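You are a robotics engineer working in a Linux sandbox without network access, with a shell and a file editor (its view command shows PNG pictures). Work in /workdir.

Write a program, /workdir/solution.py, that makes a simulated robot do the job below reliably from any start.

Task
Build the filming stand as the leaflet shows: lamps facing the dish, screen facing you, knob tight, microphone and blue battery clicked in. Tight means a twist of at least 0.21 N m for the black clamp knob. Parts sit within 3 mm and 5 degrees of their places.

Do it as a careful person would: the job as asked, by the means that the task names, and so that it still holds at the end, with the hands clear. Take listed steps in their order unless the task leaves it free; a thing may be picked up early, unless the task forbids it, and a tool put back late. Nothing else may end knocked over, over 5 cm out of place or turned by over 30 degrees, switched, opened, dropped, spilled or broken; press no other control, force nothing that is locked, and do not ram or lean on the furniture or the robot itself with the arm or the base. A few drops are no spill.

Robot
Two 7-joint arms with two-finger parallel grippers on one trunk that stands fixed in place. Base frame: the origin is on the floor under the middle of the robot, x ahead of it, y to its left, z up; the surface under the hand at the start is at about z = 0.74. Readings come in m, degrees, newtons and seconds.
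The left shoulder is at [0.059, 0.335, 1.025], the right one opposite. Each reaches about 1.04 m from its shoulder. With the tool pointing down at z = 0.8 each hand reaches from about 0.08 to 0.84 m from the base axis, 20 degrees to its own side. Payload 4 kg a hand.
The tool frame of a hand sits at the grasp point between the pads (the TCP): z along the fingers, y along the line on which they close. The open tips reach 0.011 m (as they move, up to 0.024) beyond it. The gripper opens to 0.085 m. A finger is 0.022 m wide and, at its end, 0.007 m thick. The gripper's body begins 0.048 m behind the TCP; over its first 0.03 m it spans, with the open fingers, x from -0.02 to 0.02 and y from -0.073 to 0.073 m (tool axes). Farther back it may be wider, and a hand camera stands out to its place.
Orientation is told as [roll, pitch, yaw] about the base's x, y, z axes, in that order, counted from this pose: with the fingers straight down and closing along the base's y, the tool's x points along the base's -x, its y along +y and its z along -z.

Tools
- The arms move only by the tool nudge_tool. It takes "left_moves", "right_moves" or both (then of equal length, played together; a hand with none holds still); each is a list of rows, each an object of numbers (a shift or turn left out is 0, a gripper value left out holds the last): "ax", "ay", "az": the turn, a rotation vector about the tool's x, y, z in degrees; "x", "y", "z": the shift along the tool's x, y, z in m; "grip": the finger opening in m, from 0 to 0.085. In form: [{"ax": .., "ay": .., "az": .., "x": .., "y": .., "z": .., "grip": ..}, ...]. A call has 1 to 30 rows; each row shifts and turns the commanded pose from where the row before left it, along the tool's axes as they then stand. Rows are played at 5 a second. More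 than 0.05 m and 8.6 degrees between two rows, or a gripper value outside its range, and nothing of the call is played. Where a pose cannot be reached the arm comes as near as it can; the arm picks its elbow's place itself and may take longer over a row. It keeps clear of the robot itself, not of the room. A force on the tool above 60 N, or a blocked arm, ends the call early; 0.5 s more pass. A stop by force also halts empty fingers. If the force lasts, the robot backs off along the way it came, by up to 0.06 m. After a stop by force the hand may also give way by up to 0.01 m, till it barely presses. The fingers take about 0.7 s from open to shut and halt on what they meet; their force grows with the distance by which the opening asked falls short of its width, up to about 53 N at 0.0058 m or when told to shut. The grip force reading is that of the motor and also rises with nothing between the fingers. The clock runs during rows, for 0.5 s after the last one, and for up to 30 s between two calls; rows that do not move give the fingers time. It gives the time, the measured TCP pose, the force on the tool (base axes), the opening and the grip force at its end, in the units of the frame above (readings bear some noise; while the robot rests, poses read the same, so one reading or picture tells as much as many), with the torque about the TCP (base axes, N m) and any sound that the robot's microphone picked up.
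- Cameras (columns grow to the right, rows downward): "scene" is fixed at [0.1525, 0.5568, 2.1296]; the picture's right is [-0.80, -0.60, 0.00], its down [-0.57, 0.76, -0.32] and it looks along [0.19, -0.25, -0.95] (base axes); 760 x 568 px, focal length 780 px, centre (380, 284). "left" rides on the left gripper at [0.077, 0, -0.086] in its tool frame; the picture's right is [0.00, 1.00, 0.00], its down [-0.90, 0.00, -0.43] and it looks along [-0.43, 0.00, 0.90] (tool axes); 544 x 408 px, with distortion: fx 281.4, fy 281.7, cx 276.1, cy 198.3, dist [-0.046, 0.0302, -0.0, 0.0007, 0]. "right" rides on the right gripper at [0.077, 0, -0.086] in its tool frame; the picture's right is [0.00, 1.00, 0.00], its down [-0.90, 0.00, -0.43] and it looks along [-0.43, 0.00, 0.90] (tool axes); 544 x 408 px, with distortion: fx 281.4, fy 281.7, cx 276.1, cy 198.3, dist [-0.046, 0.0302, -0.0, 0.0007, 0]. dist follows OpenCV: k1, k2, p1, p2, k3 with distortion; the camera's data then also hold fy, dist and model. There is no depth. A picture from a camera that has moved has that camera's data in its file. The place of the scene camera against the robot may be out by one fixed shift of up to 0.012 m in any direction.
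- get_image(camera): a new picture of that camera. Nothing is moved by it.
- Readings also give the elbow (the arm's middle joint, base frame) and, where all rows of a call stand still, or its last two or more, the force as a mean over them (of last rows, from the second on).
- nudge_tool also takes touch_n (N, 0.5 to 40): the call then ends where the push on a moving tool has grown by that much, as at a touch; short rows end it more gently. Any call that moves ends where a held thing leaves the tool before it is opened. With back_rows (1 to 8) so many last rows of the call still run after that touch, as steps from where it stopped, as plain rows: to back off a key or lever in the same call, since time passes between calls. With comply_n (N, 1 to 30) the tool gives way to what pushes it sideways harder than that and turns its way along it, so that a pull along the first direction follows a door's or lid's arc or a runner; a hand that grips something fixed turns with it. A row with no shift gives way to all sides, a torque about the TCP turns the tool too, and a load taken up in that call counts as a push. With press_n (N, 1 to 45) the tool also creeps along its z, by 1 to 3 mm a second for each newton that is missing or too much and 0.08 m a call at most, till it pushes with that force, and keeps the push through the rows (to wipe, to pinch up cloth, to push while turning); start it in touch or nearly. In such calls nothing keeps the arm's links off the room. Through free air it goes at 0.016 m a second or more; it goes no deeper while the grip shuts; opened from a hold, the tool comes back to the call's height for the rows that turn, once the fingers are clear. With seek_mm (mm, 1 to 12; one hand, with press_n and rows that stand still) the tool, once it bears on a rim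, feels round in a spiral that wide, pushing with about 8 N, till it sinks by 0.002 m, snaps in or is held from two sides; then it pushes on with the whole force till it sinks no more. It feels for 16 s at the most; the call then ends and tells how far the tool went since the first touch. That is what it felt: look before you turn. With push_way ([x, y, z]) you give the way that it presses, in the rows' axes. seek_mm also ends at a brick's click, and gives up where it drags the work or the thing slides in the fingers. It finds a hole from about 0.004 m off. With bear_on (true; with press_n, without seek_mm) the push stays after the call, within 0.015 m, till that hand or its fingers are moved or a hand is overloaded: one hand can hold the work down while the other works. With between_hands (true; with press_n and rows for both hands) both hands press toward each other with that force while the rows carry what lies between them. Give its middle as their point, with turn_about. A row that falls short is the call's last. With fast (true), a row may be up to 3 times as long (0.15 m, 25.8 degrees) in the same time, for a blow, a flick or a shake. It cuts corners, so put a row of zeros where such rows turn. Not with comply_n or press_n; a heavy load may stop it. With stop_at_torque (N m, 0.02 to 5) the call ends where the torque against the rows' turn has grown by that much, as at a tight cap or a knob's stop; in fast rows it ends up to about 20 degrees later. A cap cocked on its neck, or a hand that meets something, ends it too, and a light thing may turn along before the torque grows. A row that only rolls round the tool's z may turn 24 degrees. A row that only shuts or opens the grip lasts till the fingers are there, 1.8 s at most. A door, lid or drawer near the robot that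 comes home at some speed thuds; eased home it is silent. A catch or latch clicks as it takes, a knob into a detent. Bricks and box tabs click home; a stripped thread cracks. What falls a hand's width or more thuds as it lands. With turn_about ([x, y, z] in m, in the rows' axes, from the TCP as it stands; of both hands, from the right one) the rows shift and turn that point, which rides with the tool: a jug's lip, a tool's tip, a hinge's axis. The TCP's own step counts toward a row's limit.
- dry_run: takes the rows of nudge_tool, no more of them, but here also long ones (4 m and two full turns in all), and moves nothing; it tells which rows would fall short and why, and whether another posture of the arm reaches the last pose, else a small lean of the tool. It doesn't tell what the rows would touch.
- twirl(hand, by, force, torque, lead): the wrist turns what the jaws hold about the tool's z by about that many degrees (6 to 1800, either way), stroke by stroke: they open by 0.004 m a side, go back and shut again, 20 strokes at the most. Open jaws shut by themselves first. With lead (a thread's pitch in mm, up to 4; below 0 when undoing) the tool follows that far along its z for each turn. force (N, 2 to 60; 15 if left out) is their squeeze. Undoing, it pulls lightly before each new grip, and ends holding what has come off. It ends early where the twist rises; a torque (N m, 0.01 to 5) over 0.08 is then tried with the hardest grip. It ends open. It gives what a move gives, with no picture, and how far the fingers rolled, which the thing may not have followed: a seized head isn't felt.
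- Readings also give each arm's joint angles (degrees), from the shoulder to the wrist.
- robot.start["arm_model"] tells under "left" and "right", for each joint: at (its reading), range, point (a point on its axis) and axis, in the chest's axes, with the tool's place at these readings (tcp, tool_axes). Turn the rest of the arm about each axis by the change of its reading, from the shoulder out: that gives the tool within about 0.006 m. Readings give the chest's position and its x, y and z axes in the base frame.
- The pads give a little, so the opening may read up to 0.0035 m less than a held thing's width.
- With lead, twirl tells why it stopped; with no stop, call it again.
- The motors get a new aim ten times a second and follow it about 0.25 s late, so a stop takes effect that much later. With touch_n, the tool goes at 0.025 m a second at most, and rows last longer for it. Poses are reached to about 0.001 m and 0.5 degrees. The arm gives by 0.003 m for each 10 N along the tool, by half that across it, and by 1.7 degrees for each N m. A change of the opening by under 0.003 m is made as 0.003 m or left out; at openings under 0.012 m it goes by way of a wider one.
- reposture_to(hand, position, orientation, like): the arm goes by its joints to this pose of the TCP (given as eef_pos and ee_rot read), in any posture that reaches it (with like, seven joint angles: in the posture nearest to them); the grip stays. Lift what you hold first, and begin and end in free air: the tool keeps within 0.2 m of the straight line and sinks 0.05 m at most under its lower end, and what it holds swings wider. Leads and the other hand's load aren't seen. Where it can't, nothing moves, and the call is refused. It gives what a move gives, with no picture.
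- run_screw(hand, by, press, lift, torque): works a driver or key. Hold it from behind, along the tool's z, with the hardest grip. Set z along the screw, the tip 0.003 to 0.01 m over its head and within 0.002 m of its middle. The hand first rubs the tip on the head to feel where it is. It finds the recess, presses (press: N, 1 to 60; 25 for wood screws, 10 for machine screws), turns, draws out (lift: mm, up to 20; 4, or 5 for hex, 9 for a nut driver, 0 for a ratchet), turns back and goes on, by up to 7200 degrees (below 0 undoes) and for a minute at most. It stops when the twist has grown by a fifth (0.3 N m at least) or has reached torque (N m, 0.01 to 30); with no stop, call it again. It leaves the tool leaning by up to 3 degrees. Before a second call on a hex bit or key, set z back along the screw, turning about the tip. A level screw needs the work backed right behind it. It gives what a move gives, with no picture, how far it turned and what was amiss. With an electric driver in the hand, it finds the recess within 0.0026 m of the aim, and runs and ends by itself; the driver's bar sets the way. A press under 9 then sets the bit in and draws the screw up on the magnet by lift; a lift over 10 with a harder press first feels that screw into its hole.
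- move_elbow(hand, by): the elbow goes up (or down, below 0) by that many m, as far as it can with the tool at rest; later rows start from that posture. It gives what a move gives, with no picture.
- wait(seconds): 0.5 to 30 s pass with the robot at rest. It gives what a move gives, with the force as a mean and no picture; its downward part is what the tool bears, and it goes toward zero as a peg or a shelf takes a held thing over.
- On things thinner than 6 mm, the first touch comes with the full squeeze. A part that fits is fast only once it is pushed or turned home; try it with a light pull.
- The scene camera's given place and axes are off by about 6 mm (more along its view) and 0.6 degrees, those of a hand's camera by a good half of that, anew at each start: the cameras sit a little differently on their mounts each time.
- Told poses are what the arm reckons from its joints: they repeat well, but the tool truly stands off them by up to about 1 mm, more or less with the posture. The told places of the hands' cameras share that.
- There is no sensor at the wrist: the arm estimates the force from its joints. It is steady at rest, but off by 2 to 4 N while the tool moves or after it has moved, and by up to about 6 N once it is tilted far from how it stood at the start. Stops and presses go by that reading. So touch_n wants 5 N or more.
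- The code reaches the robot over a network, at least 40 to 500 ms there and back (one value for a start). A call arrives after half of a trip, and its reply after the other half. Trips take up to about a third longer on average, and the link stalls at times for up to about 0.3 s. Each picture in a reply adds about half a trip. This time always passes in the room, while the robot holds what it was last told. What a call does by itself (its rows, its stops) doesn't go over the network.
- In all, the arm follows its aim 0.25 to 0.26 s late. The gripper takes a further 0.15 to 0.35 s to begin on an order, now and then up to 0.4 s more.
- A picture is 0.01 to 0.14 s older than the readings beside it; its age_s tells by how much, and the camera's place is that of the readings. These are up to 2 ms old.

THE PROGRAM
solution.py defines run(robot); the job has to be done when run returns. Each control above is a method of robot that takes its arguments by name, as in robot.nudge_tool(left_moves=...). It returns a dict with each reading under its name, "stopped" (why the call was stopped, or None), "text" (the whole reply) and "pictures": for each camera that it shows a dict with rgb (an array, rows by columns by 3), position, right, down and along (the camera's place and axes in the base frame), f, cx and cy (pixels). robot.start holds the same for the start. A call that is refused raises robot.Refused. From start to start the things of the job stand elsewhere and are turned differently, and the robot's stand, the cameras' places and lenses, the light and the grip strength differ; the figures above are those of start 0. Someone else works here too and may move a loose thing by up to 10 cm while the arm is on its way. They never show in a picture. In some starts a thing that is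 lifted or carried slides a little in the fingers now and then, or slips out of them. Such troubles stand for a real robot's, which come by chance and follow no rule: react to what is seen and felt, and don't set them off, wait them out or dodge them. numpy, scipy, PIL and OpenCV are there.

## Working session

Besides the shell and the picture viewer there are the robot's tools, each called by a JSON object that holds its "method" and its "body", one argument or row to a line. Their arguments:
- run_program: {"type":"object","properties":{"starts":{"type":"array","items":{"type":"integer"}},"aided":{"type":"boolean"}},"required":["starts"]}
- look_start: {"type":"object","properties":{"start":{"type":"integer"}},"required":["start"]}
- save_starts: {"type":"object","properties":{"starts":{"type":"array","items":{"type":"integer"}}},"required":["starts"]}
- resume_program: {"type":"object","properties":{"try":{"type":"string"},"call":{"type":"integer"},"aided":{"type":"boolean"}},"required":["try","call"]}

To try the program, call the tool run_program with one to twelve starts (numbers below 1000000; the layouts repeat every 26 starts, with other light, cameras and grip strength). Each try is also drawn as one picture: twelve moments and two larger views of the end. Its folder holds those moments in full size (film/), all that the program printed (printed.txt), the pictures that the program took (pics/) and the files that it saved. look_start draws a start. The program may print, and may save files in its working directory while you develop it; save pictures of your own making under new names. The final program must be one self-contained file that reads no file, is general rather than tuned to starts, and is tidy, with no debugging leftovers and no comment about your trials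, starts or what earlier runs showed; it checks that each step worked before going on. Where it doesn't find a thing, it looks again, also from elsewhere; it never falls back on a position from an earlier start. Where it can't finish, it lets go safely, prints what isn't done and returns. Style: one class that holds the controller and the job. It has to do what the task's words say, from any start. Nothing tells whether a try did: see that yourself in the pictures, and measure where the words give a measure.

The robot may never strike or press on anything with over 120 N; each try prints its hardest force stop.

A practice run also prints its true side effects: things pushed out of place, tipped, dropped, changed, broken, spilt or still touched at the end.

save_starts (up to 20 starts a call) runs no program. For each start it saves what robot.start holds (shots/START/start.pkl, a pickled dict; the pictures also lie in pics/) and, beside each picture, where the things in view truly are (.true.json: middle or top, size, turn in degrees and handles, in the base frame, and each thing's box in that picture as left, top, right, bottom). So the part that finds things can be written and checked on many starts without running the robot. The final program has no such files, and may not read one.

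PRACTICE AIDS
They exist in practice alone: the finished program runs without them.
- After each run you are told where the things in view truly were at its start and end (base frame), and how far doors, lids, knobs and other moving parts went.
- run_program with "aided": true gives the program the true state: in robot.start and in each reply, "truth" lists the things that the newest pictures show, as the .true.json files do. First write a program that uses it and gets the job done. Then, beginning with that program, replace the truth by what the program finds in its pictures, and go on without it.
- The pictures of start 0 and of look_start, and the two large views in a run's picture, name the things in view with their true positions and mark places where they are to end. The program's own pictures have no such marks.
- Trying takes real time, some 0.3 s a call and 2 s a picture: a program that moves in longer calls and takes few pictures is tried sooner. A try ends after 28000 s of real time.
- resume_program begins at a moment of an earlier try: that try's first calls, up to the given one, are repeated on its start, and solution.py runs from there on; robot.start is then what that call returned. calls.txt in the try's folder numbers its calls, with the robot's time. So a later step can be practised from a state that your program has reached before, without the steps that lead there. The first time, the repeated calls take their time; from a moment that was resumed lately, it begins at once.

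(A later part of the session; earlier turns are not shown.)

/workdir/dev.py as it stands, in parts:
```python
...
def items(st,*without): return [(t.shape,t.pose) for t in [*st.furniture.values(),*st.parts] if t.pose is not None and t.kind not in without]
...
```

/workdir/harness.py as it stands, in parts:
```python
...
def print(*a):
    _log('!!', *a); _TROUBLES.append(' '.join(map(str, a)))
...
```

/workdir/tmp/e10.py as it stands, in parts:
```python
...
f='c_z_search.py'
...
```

View /workdir/tmp/ov.png

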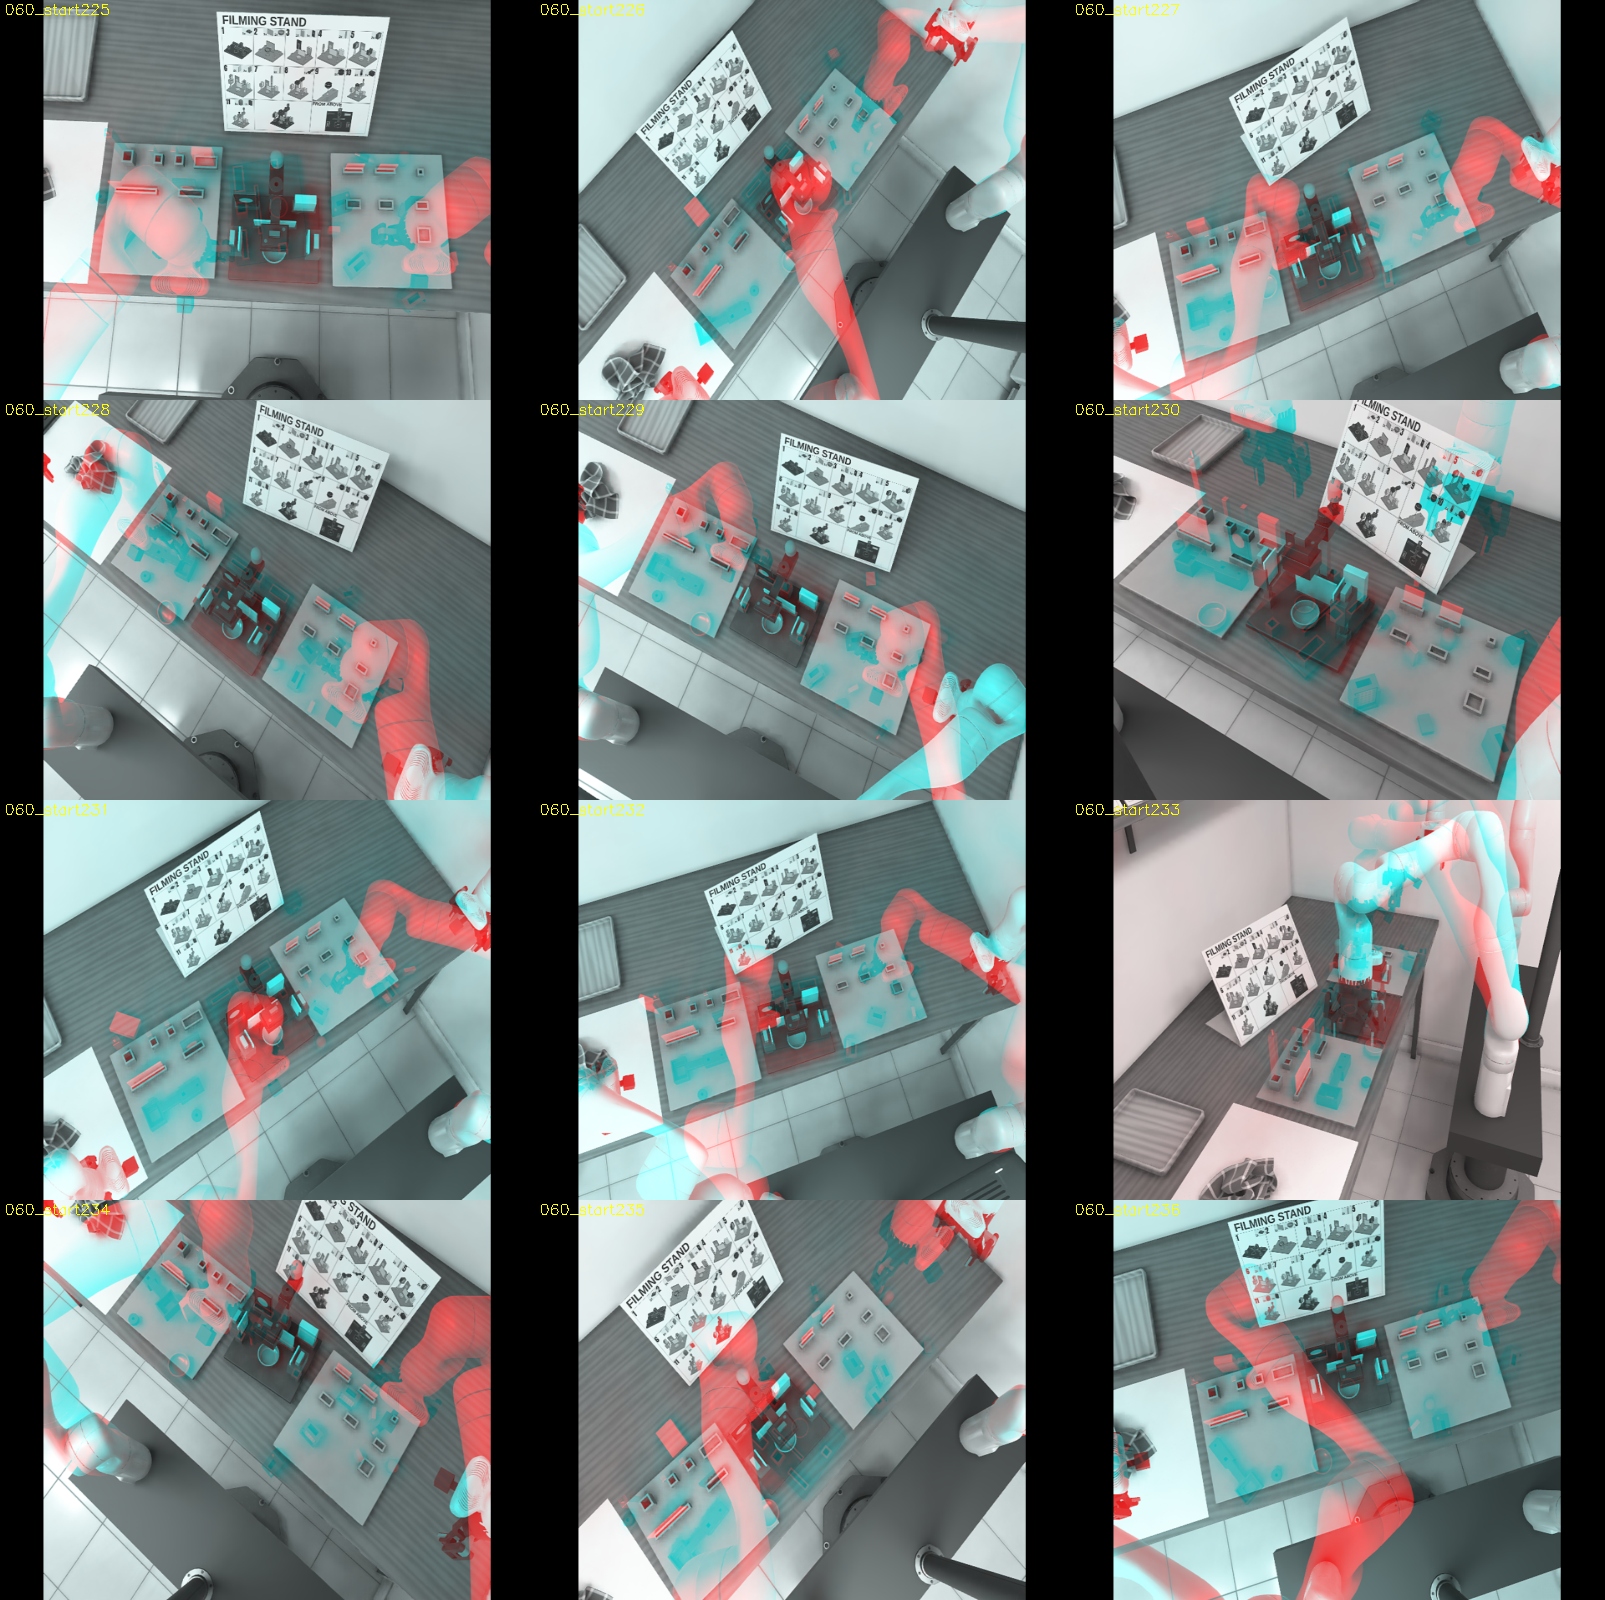

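View /workdir/runs/060_start236/film.png

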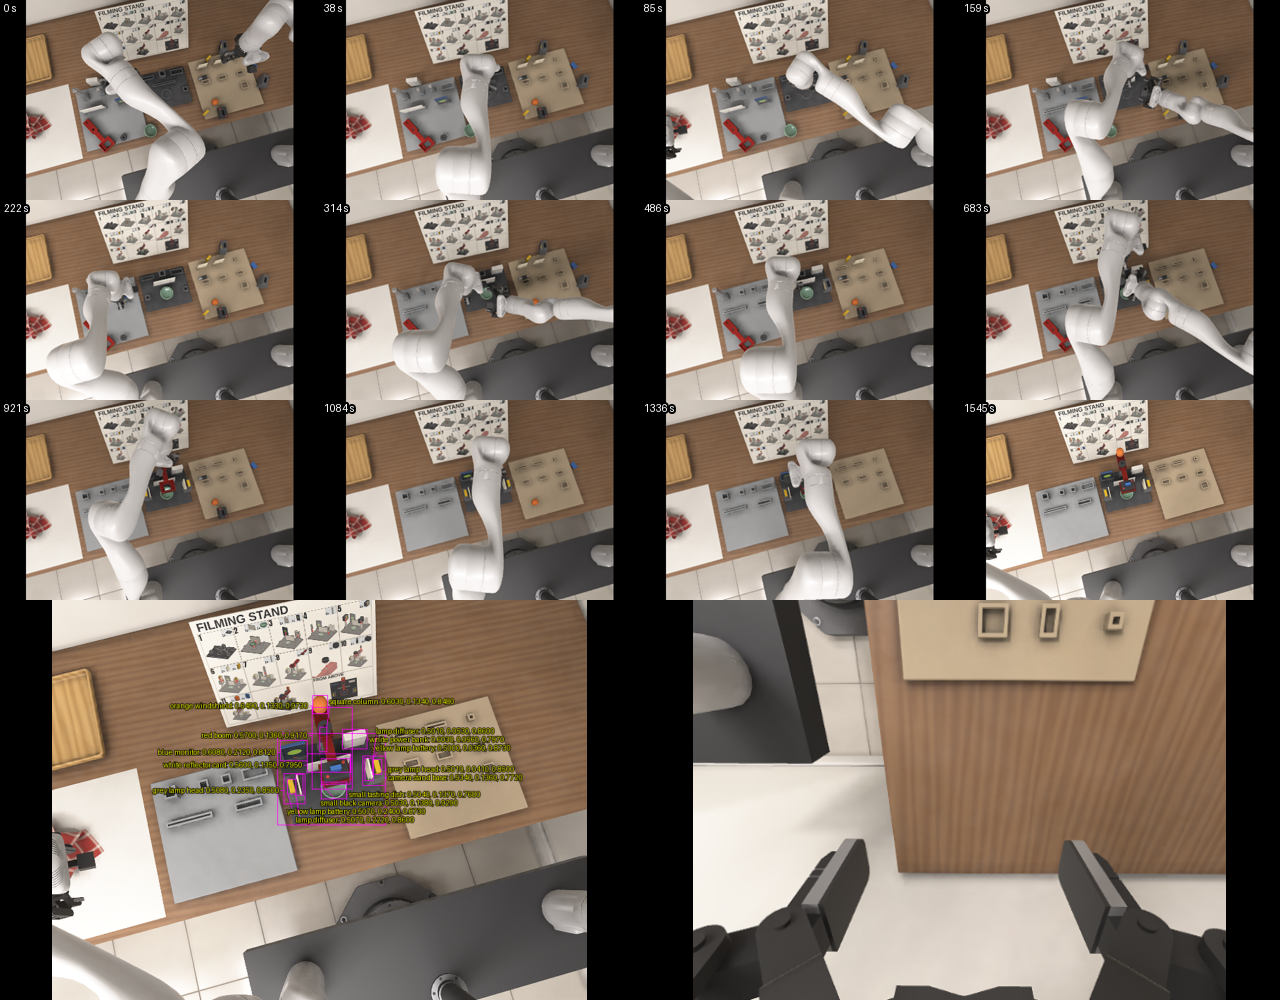

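```bash
cd /workdir && sed -n 1715,1830p solution.py; ls runs/060_start236/film; ls runs/060_start236/pics | tail -8
```

```text
# ---------------------------------------------------------------------------------------------
# The job.
# ---------------------------------------------------------------------------------------------

def leaflet_step(name, kind, host, seat, depth, clicks=False, press=(0, 0)):
    """A part's seat in its host, how deep it goes in and where on its top it is pushed home (millimetres)."""
    top = SHAPES[kind].corners[:, 2].max()
    return Record(name=name, kind=kind, host=host, seat=seat, depth=depth * MM, clicks=clicks,
                  press=np.array([press[0] * MM, press[1] * MM, top]))


STEPS = [
    leaflet_step('reflector card', 'card', 'base', at(0, 26, 15), 14),
    leaflet_step('dish', 'dish', 'base', at(0, -30, 15), 4),
    leaflet_step('monitor', 'monitor', 'base', at(-78, 72, 15), 20),
    leaflet_step('power bank', 'power bank', 'base', at(78, 72, 15), 20),
    leaflet_step('left stalk', 'stalk', 'base', at(-100, -30, 15), 25),
    leaflet_step('right stalk', 'stalk', 'base', at(100, -30, 15), 25),
    leaflet_step('left lamp', 'head', 'left stalk', at(3, 0, 70, 90), 20),
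    leaflet_step('right lamp', 'head', 'right stalk', at(-3, 0, 70, -90), 20),
    leaflet_step('left diffuser', 'diffuser', 'left lamp', at(0, -12.65, 4.5), 45.5),
    leaflet_step('right diffuser', 'diffuser', 'right lamp', at(0, -12.65, 4.5), 45.5),
    leaflet_step('left lamp battery', 'yellow battery', 'left lamp', at(0, 5, 28), 22),
    leaflet_step('right lamp battery', 'yellow battery', 'right lamp', at(0, 5, 28), 22),
    leaflet_step('column', 'column', 'base', at(0, 70, 15), 50),
    leaflet_step('boom', 'boom', 'column', at(0, -32.5, 146), 24, press=(0, 50)),
    leaflet_step('knob', 'knob', 'boom', at(0, 32.5, 32), 8),
    leaflet_step('microphone', 'microphone', 'boom', at(0, 80.3, 18), 14, clicks=True),
    leaflet_step('camera', 'camera', 'boom', at(0, -67.5, 4), 15),
    leaflet_step('windshield', 'windshield', 'microphone', at(0, 0, 35), 25),
    leaflet_step('blue battery', 'blue battery', 'camera', at(0, 0, 28), 19, clicks=True),
]
TRAYS = ('grey tray', 'beige tray')
HOLDERS = [('card', 'grey tray', at(-75, 35, 10)), ('monitor', 'grey tray', at(80, 35, 10)),
           ('column', 'grey tray', at(-105, 115, 10)), ('stalk', 'grey tray', at(-20, 115, 10)),
           ('stalk', 'grey tray', at(40, 115, 10)), ('diffuser', 'beige tray', at(-100, 110, 10)),
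           ('diffuser', 'beige tray', at(-10, 110, 10))]
SEARCH_ORDER = ['boom', 'dish', 'windshield', 'yellow battery', 'blue battery', 'monitor', 'head', 'camera',
                'microphone', 'knob', 'card', 'power bank', 'diffuser', 'column', 'stalk']
DARK_KINDS = ('head', 'camera', 'microphone', 'knob')  # these may be taken for one another
KNOB_PITCH, KNOB_TWIST = 1.25, 0.36
FACING_YAW = -90
BASE_LIFT = 0.02
HEAVIEST = 7  # newtons: a part's weight with the error of the force reading
FIRMEST = 48  # newtons: a little more than the stiffest catch takes
GIVE = 0.3 * MM  # of the arm along the tool, for each newton

HANDS = ('left', 'right')
OTHER = {'left': 'right', 'right': 'left'}
SIDE = {'left': 1, 'right': -1}
EASY_POSTURES = {'left': [-38, 15, 0, 81, 0, 84, 126], 'right': [-22, 9, 0, 88, 0, 83, 118]}
ROOM = box_set([as_box(block(1100, 2400, 0, TABLE / MM, 750)),  # the table, the trunk, and the mast with a wide berth
                as_box(block(500, 1100, 0, 880, -80)), as_box(block(220, 220, 0, 2000, -110))])
WALL = box_set([as_box(block(2000, 200, 0, 2000, 500, -900))])  # counted from the middle of the work
IN_HOLDER = spreads(0.02, 3, 2, 0.02)

# How surely a pose is known, and along which axes it is searched anew.
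FLAT = spreads(0.05, 4, 4, 0.2), ON_TABLE
LEANING = spreads(1, 4, 4, 0.6), np.diag([0.2, 0.2, 1, 1, 1, 0])
SEATED = spreads(0.8, 1.5, 1.5, 0.3), np.diag([0.2, 0.2, 0.3, 1, 1, 0])
HEAVY = spreads(0.02, 1, 2, 0.02), ON_TABLE


class StandBuilder:
    """Drives the robot, keeps track of where everything is, and works through the leaflet."""

    def __init__(self, robot):
        self.robot, self.readings = robot, dict(robot.start)
        chest = pose(np.transpose(robot.start['chest axes']), robot.start['chest position'])
        self.arms = {hand: make_arm(robot.start['arm_model'][hand], chest) for hand in HANDS}
        self.tools = {hand: self.read_tool(hand) for hand in HANDS}
        self.told_mounts = {hand: [] for hand in HANDS}
        self.corrections = {hand: np.eye(4) for hand in HANDS}
        self.tried = {hand: [] for hand in HANDS}
        self.furniture, self.parts, self.built, self.held = {}, [], {}, {}
        self.unseen = box_set([as_box(block(900, 2000, 0, 975, 700))])
        self.edge, self.middle, self.clicked = None, 0.1, False

    # ----- The robot's state ------------------------------------------------------------------

    def read_tool(self, hand):
        roll, pitch, yaw = self.readings[f'{hand}_ee_rot']
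        return pose(tool_rotation(yaw, pitch, roll), self.readings[f'{hand}_eef_pos'])

    def set_tool(self, hand, tool):
        self.tools[hand] = tool
        if hand in self.held:
            self.held[hand].pose = tool @ inverse(self.held[hand].grasp.pose)

    def joints(self, hand):
        return np.array(self.readings[f'{hand}_joint angles'], float)

    def opening(self, hand):
        return float(np.clip(self.readings[f'{hand}_width'], 0, OPEN))

    def call(self, control, **arguments):
        try:
            reply = getattr(self.robot, control)(**arguments)
        except self.robot.Refused as refusal:
            raise RuntimeError(f'{control} was refused: {refusal}') from refusal
        self.readings.update(reply)
        self.clicked |= any(sound in str(reply.get('heard')) for sound in ('click', 'snap'))
        for hand in HANDS:
            self.set_tool(hand, self.read_tool(hand))
        return reply

    def spans(self, hand, grasp):
        """Whether the fingers squeeze and stand as they do in this grasp."""
        least = 0 if grasp.shut else max(0.3 * grasp.width, grasp.width - 0.007)
        return self.opening(hand) > least and self.readings[f'{hand}_grasp_force'] > 1.5

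    def check_hold(self, hand):
        """Raises if the hand should hold a part and its fingers have shut further than that allows."""
        part = self.held.get(hand)
        if part and not self.spans(hand, part.grasp):
00_0s.png
01_38s.png
02_85s.png
03_159s.png
04_222s.png
05_314s.png
06_486s.png
07_683s.png
08_921s.png
09_1084s.png
10_1336s.png
11_1545s.png
701_left.json
701_left.png
703_left.json
703_left.png
705_left.json
705_left.png
707_left.json
707_left.png
```

```bash
cd /workdir && sed -n 2620,3014p solution.py
```

```text
            self.lead_base(plan, weigh)
            base.pose = on_table(self.tools['left'] @ inverse(start) @ base.pose)
        finally:
            self.play_together({hand: [{'grip': plan.holds[hand].width + 0.018}, {}] for hand in HANDS})
        for hand in HANDS:
            self.rise(hand, 0.05)
        for hand in self.freest_first():
            self.unwind(hand)

    def lead_base(self, plan, weigh):
        """Moves both hands along the base's way; sets it down early if they are stopped or one bears no weight."""
        starts = dict(self.tools)
        way = shifted(plan.way, 0.2 * (plan.way[:, 2:3, 3] - TABLE) * EZ)  # the arms sag under the load

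        def play(poses):
            moves = np.concatenate([straight_way(a, b, 0.007, 3) for a, b in zip(poses, poses[1:])]) @ inverse(poses[0])
            rows = {hand: rows_along(tool, moves @ tool) + [{}] for hand, tool in self.tools.items()}
            return self.play_together(rows)

        def bears(hand):
            return self.spans(hand, plan.holds[hand]) and self.readings[f'{hand}_wrist_force'][2] < -2.5

        if play(way[:2]) or weigh and not all(map(bears, HANDS)) or play(way[1:]):
            shares = np.linspace(0.1, 1, 10)[:, None]
            self.play_together({hand: rows_along(tool, shifted(tool, (starts[hand][2, 3] - tool[2, 3]) * shares * EZ))
                                for hand, tool in self.tools.items() if bears(hand)}, touch_n=20)

    def seat_of(self, step):
        return self.built[step.host].pose @ step.seat

    def height_over_seat(self, part, step):
        """How far the part stands above its seat; infinite if it isn't in line with it."""
        local = inverse(self.seat_of(step)) @ nearest_alike(part.shape, part.pose, self.seat_of(step))
        return local[2, 3] if np.linalg.norm(local[:2, 3]) < 0.005 and angle_of(local) < 9 else np.inf

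    def parts_for(self, step):
        """The loose parts of the step's kind; only the one at the seat, if one has been left there."""
        parts = [part for part in self.parts if part.kind == step.kind and self.is_loose(part)]
        shape, seat = SHAPES[step.kind], self.seat_of(step)
        there = [part for part in parts
                 if part.pose is not None and box_gaps(shape.hull, part.pose, placed(shape.hull, seat))[0] < 0.01]
        return there[:1] or parts

    def plan_step(self, step, detours=3):
        """The loose part that is the easiest to bring to the step's seat, and the plan; clears the way if need be."""
        parts, turns = self.parts_for(step), SHAPES[step.kind].symmetries
        goals = self.seat_of(step) @ (turns[turns[:, 2, 2] > 0] if parts[0].keyed else turns)
        extra, usable = np.zeros(len(goals)), None
        if step.kind == 'knob':
            poses = grasps_of('knob').pose
            usable = (poses[:, 2, 2] < -0.999) & (np.linalg.norm(poses[:, :2, 3], axis=1) < MM)
        elif step.depth > 0.012:
            goals = np.concatenate([goals, shifted(goals, (step.depth - 0.009) * EZ)])
            extra = np.r_[extra, extra + 1.5]
        planner = functools.partial(self.plan_transfer, goals=goals, extra=extra, usable=usable)
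        seen = [part for part in parts if not part.doubtful]
        plans = sorted(((planner(part), part) for part in seen), key=lambda item: item[0].cost if item[0] else np.inf)
        for plan, part in plans:
            if plan and (plan.cost < 12 or detours == 0):
                return part, plan
            relay = detours and self.plan_relay(part, planner, plan.cost - 5 if plan else np.inf)
            if relay:
                self.set_aside(part, relay)
                return self.plan_step(step, detours - 1)
            if plan:
                return part, plan
        for part in seen if detours else ():
            hull = placed(part.shape.hull, part.pose)
            near = sorted(filter(self.is_loose, self.things(part, *self.furniture.values())),
                          key=lambda other: box_gaps(other.shape.hull, other.pose, hull, 0.1)[0])
            for other in near[:3]:
                if (planner(part, without=[other])
                        or self.plan_transfer(part, *self.spare_places(part), without=[other])):
                    self.set_aside(other)
                    return self.plan_step(step, detours - 1)
        for part in parts:
            part.doubtful = True
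        raise RuntimeError(f'there is no way to take a {step.kind} to its place')

    def plan_relay(self, part, planner, most):
        """A plan that lays the part down where the planner then finds a cheaper way for it, or None."""
        goals, extra = self.spare_places(part, 600)
        was, best = part.pose, None
        for goal in best_distinct(part.shape, goals, -extra, 0.08, 12):
            first = self.plan_transfer(part, goal[None], 0)
            part.pose = goal
            then = first and planner(part)
            part.pose = was
            if then and first.cost + then.cost < most:
                best, most = first, first.cost + then.cost
            if most < 9:
                break
        return best

    def hover_pose(self, hand, step, goal):
        """A tool pose over the seat from which the camera sees the host past the held part."""
        part, host = self.held[hand], self.built[step.host]
        obstacles, body = joined(self.scenery(part)), self.body(hand)
        above = cleared(body, goal @ part.grasp.pose, obstacles, step.depth + 0.015)
        back = unit(-above[:3, 0] * (1, 1, 0))
        mouth = apply(host.pose, host.shape.points)
        mouth = mouth[np.argsort(np.linalg.norm(mouth - apply(self.seat_of(step), step.depth * EZ), axis=1))[:80]]
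        screens = joined([placed(part.shape.hull, inverse(part.grasp.pose)), finger_boxes(part.grasp.width)])
        best, least = above, np.inf
        for shift, lift in itertools.product((0, 0.015, 0.03, 0.045), (0, 0.02)):
            tool = shifted(above, shift * back + lift * EZ)
            cost = boxes_hide(placed(screens, tool), apply(tool, MOUNT[:3, 3]), mouth).mean() + 6 * (shift + lift)
            easy = strain(self.arms[hand], tool) < strain(self.arms[hand], above) + 1
            if cost < least and easy and box_gaps(body, tool, obstacles)[0] > 0.012:
                best, least = tool, cost
        return best

    def look_across(self, hand, step):
        """A list with the other hand's view of the held part, shifted to show the host where it is thought to be."""
        other, host = OTHER[hand], self.built[step.host]
        mouth = apply(step.seat, (step.depth + 0.004) * EZ)
        across = unit(self.tools[hand][:3, 1] * (1, 1, 0))
        views = self.look_at(other, apply(host.pose, mouth), 0.22, [side * across - 0.8 * EZ for side in (-1, 1)])
        self.rest(other)
        for view in views:
            found = self.see_built(step.host, view, spreads(0.05, 0.05, 1.5, 0.5), 0.002, SLIDING)
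            if found:
                view.camera = shifted(view.camera, apply(host.pose, mouth) - apply(found.pose, mouth))
        return views

    def aim(self, hand, step, both):
        """Looks at the host and the held part, with one camera or both; tells whether the part sits as thought."""
        view = self.look(hand)
        self.see_stand(view, step.host)
        return not both and self.see_held(hand, [view]) or self.see_held(hand, [view, *self.look_across(hand, step)])

    def over_seat(self, hand, step, goal, least):
        """Moves the held part sideways to over its seat, at least so high; returns the tool's pose with it seated."""
        part, up = self.held[hand], self.seat_of(step)[:3, 2]
        tool = nearest_alike(part.shape, self.seat_of(step), goal) @ part.grasp.pose
        self.shift_to(hand, shifted(tool, max((self.tools[hand][:3, 3] - tool[:3, 3]) @ up, step.depth + least) * up))
        return tool

    def line_up(self, hand, step, goal):
        """Brings the held part just over its seat, and starts anew if it turns out to have slid in the fingers."""
        for _ in range(4):
            self.travel(hand, self.hover_pose(hand, step, goal))
            if self.aim(hand, step, False):
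                tool, up = self.over_seat(hand, step, goal, 0.012), self.seat_of(step)[:3, 2]
                if self.feel_to(hand, shifted(tool, (step.depth + 0.006) * up)) > 0.003:
                    self.shift_to(hand, shifted(self.tools[hand], 0.005 * up))
                if self.aim(hand, step, True):
                    return self.over_seat(hand, step, goal, 0.003)
            self.rise(hand, 0.015)
        raise RuntimeError(f'the {step.kind} does not keep its place in the hand')

    def insert(self, hand, step, goal):
        """Lowers the held part into its seat, as deep as the fingers may go."""
        part = self.held[hand]
        for _ in range(3):
            tool, up = self.line_up(hand, step, goal), self.seat_of(step)[:3, 2]
            heights = np.arange(0, max(step.depth - 0.006, MM), MM)
            widths = np.full(len(heights), part.grasp.width)
            free = np.isfinite(crowding(widths, shifted(tool, heights[:, None] * up), *self.scenery(part)))
            if not free.any() and step.kind != 'knob':
                raise RuntimeError(f'the {part.kind} sits too badly in the hand')
            self.clicked = False
            if self.press_in(hand, step, tool, up, heights[np.argmax(free)]):
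                return
            self.rise(hand, 0.015)
        raise RuntimeError(f'the {part.kind} does not go into its seat')

    def press_in(self, hand, step, tool, up, lowest):
        """Goes down to the lowest height over `tool`, feeling for the hole if need be; tells whether it is in."""
        part = self.held[hand]

        def height():
            return (self.tools[hand][:3, 3] - tool[:3, 3]) @ up

        def lower(force):
            aside = apply(part.pose, part.shape.middle) - apply(tool @ inverse(part.grasp.pose), part.shape.middle)
            self.feel_to(hand, shifted(tool, aside + ((lowest or -0.002) - aside @ up) * up), force)

        lower(6)
        if step.depth < 0.01:
            return True
        if height() > max(step.depth - 0.007, lowest + 0.002):
            self.play(hand, [{}], press_n=10, seek_mm=3, push_way=(-up @ self.tools[hand][:3, :3]).tolist())
        if lowest + 0.002 < height() < step.depth - 0.001:
            lower(11)
        if height() > max(0.6 * step.depth, lowest + 0.002):
            return False
        if step.clicks and not lowest:
            self.press_to_click(hand, up)
        return True

    def bear_down(self, hand, up, force):
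        """Moves the hand's aim by as much as the arm gives, so that it comes to push with about this force."""
        tool = self.tools[hand]
        more = (force - up @ self.readings[f'{hand}_wrist_force']) * GIVE * (1 + (up @ tool[:3, 2]) ** 2) / 2
        self.play(hand, rows_along(tool, straight_way(tool, shifted(tool, -more * up), 0.002)) + [{}] * 3)

    def press_to_click(self, hand, up):
        """Pushes ever harder until a click is heard or the hand sinks too far, and eases off."""
        start = self.tools[hand][:3, 3]
        for _ in range(12):
            push = up @ self.readings[f'{hand}_wrist_force']
            if self.clicked or push > FIRMEST or (start - self.tools[hand][:3, 3]) @ up > 0.007:
                break
            self.bear_down(hand, up, min(push + 18, FIRMEST + 7))
        self.bear_down(hand, up, 3)

    def tighten(self, hand):
        """Screws the knob down until the twist has risen to what is asked."""
        knob = self.held.pop(hand)
        knob.doubtful, start = True, self.tools[hand][2, 3]
        for _ in range(6):
            reply = self.call('twirl', hand=hand, by=1800, force=20, torque=KNOB_TWIST, lead=KNOB_PITCH)
            if reply['stopped']:
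                break
        knob.pose = shifted(knob.pose, (self.tools[hand][2, 3] - start) * EZ)
        if 'torque asked' not in str(reply['stopped']):
            raise RuntimeError(f'the knob did not get tight: {reply["stopped"]}')

    def push_home(self, part, step):
        """Pushes on the part's top with shut fingertips; returns the hand and the height over the seat as felt."""
        seat, height = self.seat_of(step), self.height_over_seat(part, step)
        top = apply(nearest_alike(part.shape, part.pose, seat), step.press)
        yaws = heading(seat[:3, 1]) + np.arange(0, 360, 180 if step.kind in ('head', 'camera') else 30)
        yaw, pitch = np.array(list(itertools.product(yaws, (0, -12, 12, -24, 24)))).T
        r = tool_rotation(yaw, pitch)
        lower_edge = 0.011 * np.sign(-r[:, 2, :1] * (pitch != 0)[:, None]) * r[:, :, 0]
        tools = pose(r, top - r @ (tip_reach(0) * EZ) - lower_edge)
        deepest = shifted(tools, -(height + MM) * EZ)
        costs = (pitch / 12) ** 2 + crowding(np.zeros(len(tools)), deepest, *self.scenery(part))
        costs = np.array([costs + strain(self.arms[hand], shifted(tools, 0.02 * EZ))
                          + 3 * np.linalg.norm(self.tools[hand][:3, 3] - top)
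                          + (angle_of(inverse(self.tools[hand]) @ tools) / 150) ** 2 for hand in HANDS])
        for h, k in zip(*np.unravel_index(cheapest(costs.ravel(), 30), costs.shape)):
            hand, above = HANDS[h], shifted(tools[k], 0.025 * EZ)
            obstacles = joined([*self.scenery(), self.resting_boxes(OTHER[hand])])
            if self.route_from_rest(hand, above, hand_boxes(0), obstacles):
                break
        else:
            raise RuntimeError(f'there is no way to push on the {part.kind}')
        self.rest(OTHER[hand])
        if box_gaps(hand_boxes(0), self.tools[hand], self.obstacles(hand))[0] < 0.01:
            self.rise(hand)
        self.grip(hand, 0)
        self.travel(hand, above)
        self.shift_to(hand, shifted(tools[k], 0.01 * EZ))
        home = shifted(tools[k], -height * EZ)
        self.feel_to(hand, shifted(home, -0.006 * EZ), 10)
        if step.clicks:
            self.press_to_click(hand, EZ)
        elif self.tools[hand][2, 3] > home[2, 3] + 0.0015:
            self.bear_down(hand, EZ, 24)
        felt = self.tools[hand][2, 3] - home[2, 3]
        self.shift_to(hand, shifted(self.tools[hand], 0.045 * EZ), 0.012)
        return hand, felt

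    def seated_fit(self, part, step, views):
        """The best pose for a part that stands in its seat, upright or leaning in its play, home or not."""
        others = self.known(part)
        play = np.degrees(MM / step.depth) * (np.ptp(part.shape.corners, axis=0) < 0.025)
        leans = pose(np.array([turn(EX, a * play[1]) @ turn(EY, b * play[0]) for a in (0, -1, 1) for b in (0, -1, 1)]))
        pivot = pose(position=step.depth / 2 * EZ)
        heights = pose(position=np.arange(0, step.depth + 0.003, 0.003)[:, None, None] * EZ)
        poses = self.seat_of(step) @ pivot @ leans @ inverse(pivot) @ heights
        scores = overall_scores(part.shape, poses.reshape(-1, 4, 4), views, MM).reshape(poses.shape[:2])
        scores -= 0.01 * angle_of(leans)
        poses = [poses[k, np.argmax(scores[k])] for k in np.unique([0, np.argmax(scores.max(1))])]
        poses = [fitted(part.shape, t, views, others, spreads(1.5, 2, 0.7, 1), 3, about=t[:3, 3]) for t in poses]
        home, *raised = [judged(part.shape, t, views, others) for t in poses]
        return raised[0] if raised and raised[0].evidence > 1.15 * home.evidence + 5 else home

    def look_in_seat(self, part, step):
        """Looks from several sides whether a part that was let go of at its seat stands in it."""
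        middle = apply(self.seat_of(step), part.shape.middle)
        found = self.seated_fit(part, step, self.look_round(middle, 0.24, 3, 35))
        if found.edges > 0.3 and found.colours > 0.3:
            part.pose, part.doubtful = found.pose, False

    def see_seated(self, hand, part, step):
        """Looks at a part that has just been let go of, and returns how far above its seat it stands."""
        part.doubtful = True
        room = box_gaps(hand_boxes(OPEN), self.tools[hand], self.obstacles(hand))[0]
        if self.opening(hand) < OPEN - 0.005 and room > 0.008:
            self.grip(hand, OPEN)
        view = self.look(hand)
        self.see_stand(view, step.host)
        found = self.seated_fit(part, step, [view])
        if found.edges > 0.4 and found.colours > 0.4:
            part.pose, part.doubtful = found.pose, False
        else:
            self.look_in_seat(part, step)
        if part.doubtful:
            raise RuntimeError(f'the {part.kind} does not show in its seat')
        return self.height_over_seat(part, step)

    def fit_part(self, step):
        """One step of the leaflet: fetches the part, puts it in, drives it home and checks it."""
        part = self.parts_for(step)[0]
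        height = np.inf if part.doubtful else self.height_over_seat(part, step)
        if step.kind == 'knob' or part.jammed or height > step.depth - 0.004:
            part, plan = self.plan_step(step)
            on_thread = step.kind == 'knob' and height < step.depth - 0.0015
            hand = self.take(part, plan) if on_thread else self.fetch(part, plan)
            if not on_thread:
                self.insert(hand, step, plan.goal)
            if step.kind == 'knob':
                self.tighten(hand)
            else:
                self.let_go(hand)
            part.doubtful, part.jammed = True, False
            self.rise(hand, 0.04)
            height = self.see_seated(hand, part, step)
        self.finish_part(part, step, height)

    def finish_part(self, part, step, height):
        """Pushes a part home if it stands proud of its seat or hasn't clicked, and notes it as built."""
        unfinished = height > 0.002 or step.clicks and not self.clicked
        if unfinished and np.isfinite(height) and step.kind not in ('dish', 'knob'):
            hand, felt = self.push_home(part, step)
            height = self.see_seated(hand, part, step)
            if abs(felt) < 0.002 and np.isfinite(height):
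                part.pose, height = shifted(part.pose, -height * EZ), 0
        if height > (0.005 if step.kind == 'dish' else 0.003):
            part.jammed = not step.clicks  # a part that is half in its catch would pull its host out with it
            raise RuntimeError(f'the {part.kind} is not home')
        if step.clicks and not self.clicked:
            if part.shape.reversible:  # then its catch is at the other end
                part.pose, part.keyed, part.jammed = part.pose @ pose(turn(EX, 180), 2 * part.shape.middle), True, True
            raise RuntimeError(f'the {part.kind} did not click')
        part.pose = shifted(part.pose, -height * EZ)
        self.built[step.name] = part

    def settle_doubts(self, step):
        """Looks again for the loose parts that may have moved, and for those that the step needs and were not found."""
        for part in self.parts:
            wanted = step is not None and part.kind == step.kind
            if part.doubtful and self.is_loose(part) and (wanted or part.pose is not None):
                if wanted and part.pose is not None and np.isfinite(self.height_over_seat(part, step)):
                    self.look_in_seat(part, step)
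                if part.doubtful:
                    self.find_again(part)

    def persist(self, name, action, step=None):
        """Tries an action a few times, looking again after each trouble; tells whether it got done."""
        self.tried = {hand: [] for hand in HANDS}
        for attempt in range(9):
            try:
                if not self.held:
                    if self.built['base'].doubtful or attempt in (2, 5):
                        self.find_base_again()
                        if step and len(self.built) == 1:  # as long as it is bare, it can be put right again
                            self.place_base()
                    self.settle_doubts(step)
                    action()
                    return True
            except RuntimeError as trouble:
                print(f'{name}: {trouble}')
            self.clear_hands()
        return False

    def check_stand(self):
        """Looks round the stand and tells whether all holds; what clearly has left its seat counts as loose again."""
        views = self.look_round(self.built['base'].pose[:3, 3] + 0.1 * EZ, 0.32, 6, 40)
        steps = [step for step in STEPS if step.name in self.built]
        results = [self.seated_fit(self.built[step.name], step, views) for step in steps]
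        for step, found in zip(steps, results):
            if step.host not in self.built or found.due > 200 and found.edges < 0.15 and found.colours < 0.25:
                self.built.pop(step.name).doubtful = True
        return all(step.name in self.built for step in steps)

    def build(self):
        self.find_everything()
        self.persist('base', self.place_base)
        for _ in range(3):
            for step in [step for step in STEPS if step.name not in self.built]:
                if not self.persist(step.name, functools.partial(self.fit_part, step), step):
                    break
            if self.held or self.check_stand():
                break

    def run(self):
        try:
            self.build()
        except RuntimeError as trouble:
            print(trouble)
        for _ in range(3):
            self.clear_hands()
        undone = [step.name for step in STEPS if step.name not in self.built]
        if 'base' in self.built and abs(self.base_amiss()) > 20:
            undone.append('turning the screen to the front')
        print('Not done: ' + ', '.join(undone) if undone else 'The filming stand is built.')


def run(robot):
    StandBuilder(robot).run()
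```

```bash
cd /workdir && cat > tmp/chk060.py <<'E'
import numpy as np
# base, dish, card, monitor, bank, column, boom, camera, windshield, heads, yellows, diffusers  (x, y in mm, yaw)
D={
225:[(523,22,-90),(493,22),(547,22,-90),(595,100,-90),(595,-57,-90),(592,21,-90),(559,21,-90),(491,21,90),(638,21),[(493,119,-1),(493,-75,180)],[(494,124,-1),(494,-80,180)],[(493,107,-1),(493,-62,0)]],
226:[(548,27,-90),(518,28),(576,28,-90),(620,105,-90),(619,-51,89),(617,28,-90),(584,28,-90),(517,30,89),(662,28),[(518,124,0),(518,-69,179)],[(519,129,180),(517,-74,-2)],[(518,112,180),(518,-57,-1)]],
227:[(522,87,-90),(493,87),(548,88,-90),(594,165,-90),(594,10,90),(592,88,-90),(558,89,-90),(491,89,-90),(637,89),[(493,184,1),(493,-9,-179)],[(493,189,-179),(493,-14,1)],[(493,172,-179),(493,3,-179)]],
228:[(522,128,-91),(492,129),(550,128,-91),(594,206,-91),(593,49,-91),(591,127,-91),(558,127,-91),(490,128,-91),(636,126),[(493,225,0),(491,32,179)],[(493,230,180),(491,27,179)],[(493,213,180),(491,44,179)]],
229:[(512,24,-92),(483,25),(538,23,-93),(587,99,-92),(581,-56,-92),(582,22,-92),(548,24,-93),(480,28,-93),(627,22),[(487,122,-3),(478,-71,178)],[(487,126,-3),(478,-76,178)],[(486,109,-3),(479,-59,-2)]],
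230:[(475,80,-90),(445,79),(499,80,-90),(547,158,-90),(546,1,-90),(544,80,-90),(511,80,-90),(443,80,90),(590,80),[(445,176,0),(445,-17,179)],[(445,181,-180),(445,-22,179)],[None,(445,-5,-1)]],
231:[(589,-26,-89),(559,-27),(615,-25,-89),(659,54,-89),(661,-102,-89),(658,-24,-89),(625,-24,-89),(557,-24,-89),(703,-23),[(557,71,1),(560,-123,-179)],[(556,76,-179),(560,-128,1)],[(557,58,-179),(560,-110,1)]],
232:[(527,133,-91),(497,133),(553,133,-91),(600,210,-91),(598,54,88),(596,132,-91),(563,133,-91),(495,135,89),(641,132),[(498,230,-1),(495,37,179)],[(498,235,-1),(495,32,-2)],[(499,218,-1),(496,49,-1)]],
233:[(520,75,-90),(490,75),(546,76,-90),(592,153,-90),(592,-3,-90),(590,75,-90),(556,76,-90),(488,75,90),(635,76),[(490,172,1),(491,-22,179)],[(490,177,-179),(491,-26,180)],[(490,160,-179),(490,-9,-1)]],
234:[(539,179,-85),(510,176),(566,181,-85),(603,264,-85),(618,108,-85),(608,185,-85),(575,182,-85),(508,176,-85),(654,190),[(500,273,5),(519,80,-175)],[(500,277,-175),(519,76,-176)],[(501,260,5),(518,92,-175)]],
235:[(472,102,-90),(443,101),(498,102,-90),(543,180,-90),(544,24,-90),(542,103,-90),(508,103,-90),(441,104,90),(587,103),[(441,198,0),(443,4,-180)],[(441,203,0),(443,0,0)],[(441,185,0),(442,17,-180)]],
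236:[(534,136,-92),(504,137),(560,135,-92),(608,212,-92),(603,56,89),(603,134,-92),(570,136,-92),(503,138,-92),(649,133),[(508,235,-1),(501,41,178)],[(507,240,-2),(500,36,178)],[(507,222,-1),(501,53,-2)]],
}
def off(p,h,l,yaw=0,fold=360):
    if p is None: return (0,0)
    a=np.radians(h[2]); R=np.array([[np.cos(a),-np.sin(a)],[np.sin(a),np.cos(a)]])
    d=np.linalg.norm(np.array(p[:2])-h[:2]-R@l)
    return d,(abs((p[2]-h[2]-yaw+fold/2)%fold-fold/2) if len(p)>2 else 0)
for s,(b,di,ca,mo,pb,co,bo,cm,wi,hs,ys,fs) in D.items():
    r={'dish':off(di,b,(0,-30)),'card':off(ca,b,(0,26),0,180),'monitor':off(mo,b,(-78,72)),'bank':off(pb,b,(78,72),0,180),'column':off(co,b,(0,70),0,90),
       'boom':off(bo,co,(0,-32.5)),'camera':off(cm,bo,(0,-67.5),0,180),'wind':off(wi,bo,(0,80.3)),'hl':off(hs[0],b,(-97,-30),90),'hr':off(hs[1],b,(97,-30),-90)}
    for k in (0,1):
        r[f'y{k}']=off(ys[k],hs[k],(0,5),0,180); r[f'f{k}']=off(fs[k],hs[k],(0,-12.65),0,180)
    w=max(r,key=lambda k:r[k][0]); print(s,'worst',w,round(r[w][0],1),'mm; worst yaw',max(v[1] for v in r.values()))
E
python tmp/chk060.py
python - <<'E'
import glob,cv2,numpy as np
rows=[]
for s in range(225,237):
    p=sorted(glob.glob(f'/workdir/runs/060_start{s}/pics/*.png'),key=lambda f:int(f.split('/')[-1].split('_')[0]))[-6:]
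    ims=[cv2.imread(f)[30:330,122:422] for f in p]
    r=np.hstack(ims); cv2.putText(r,str(s),(4,22),0,0.8,(0,255,255),2); rows.append(r)
cv2.imwrite('/workdir/tmp/end060a.png',np.vstack(rows[:6])); cv2.imwrite('/workdir/tmp/end060b.png',np.vstack(rows[6:]))
E
cmp solution.py runs/060_start225/solution.py && echo same
for s in $(seq 225 236); do echo -n "$s twirls: "; grep -c twirl runs/060_start$s/calls.txt; done
```

```text
225 worst card 2.0 mm; worst yaw 1.0
226 worst wind 2.3 mm; worst yaw 1.0
227 worst boom 1.8 mm; worst yaw 1.0
228 worst wind 2.3 mm; worst yaw 1.0
229 worst wind 2.5 mm; worst yaw 1.0
230 worst card 2.0 mm; worst yaw 1.0
231 worst wind 2.3 mm; worst yaw 0
232 worst wind 2.3 mm; worst yaw 1.0
233 worst boom 1.8 mm; worst yaw 1.0
234 worst hr 1.5 mm; worst yaw 1.0
235 worst boom 1.5 mm; worst yaw 0
236 worst wind 1.3 mm; worst yaw 1.0
same
225 twirls: 3
226 twirls: 3
227 twirls: 3
228 twirls: 3
229 twirls: 3
230 twirls: 3
231 twirls: 3
232 twirls: 3
233 twirls: 3
234 twirls: 3
235 twirls: 3
236 twirls: 3
```

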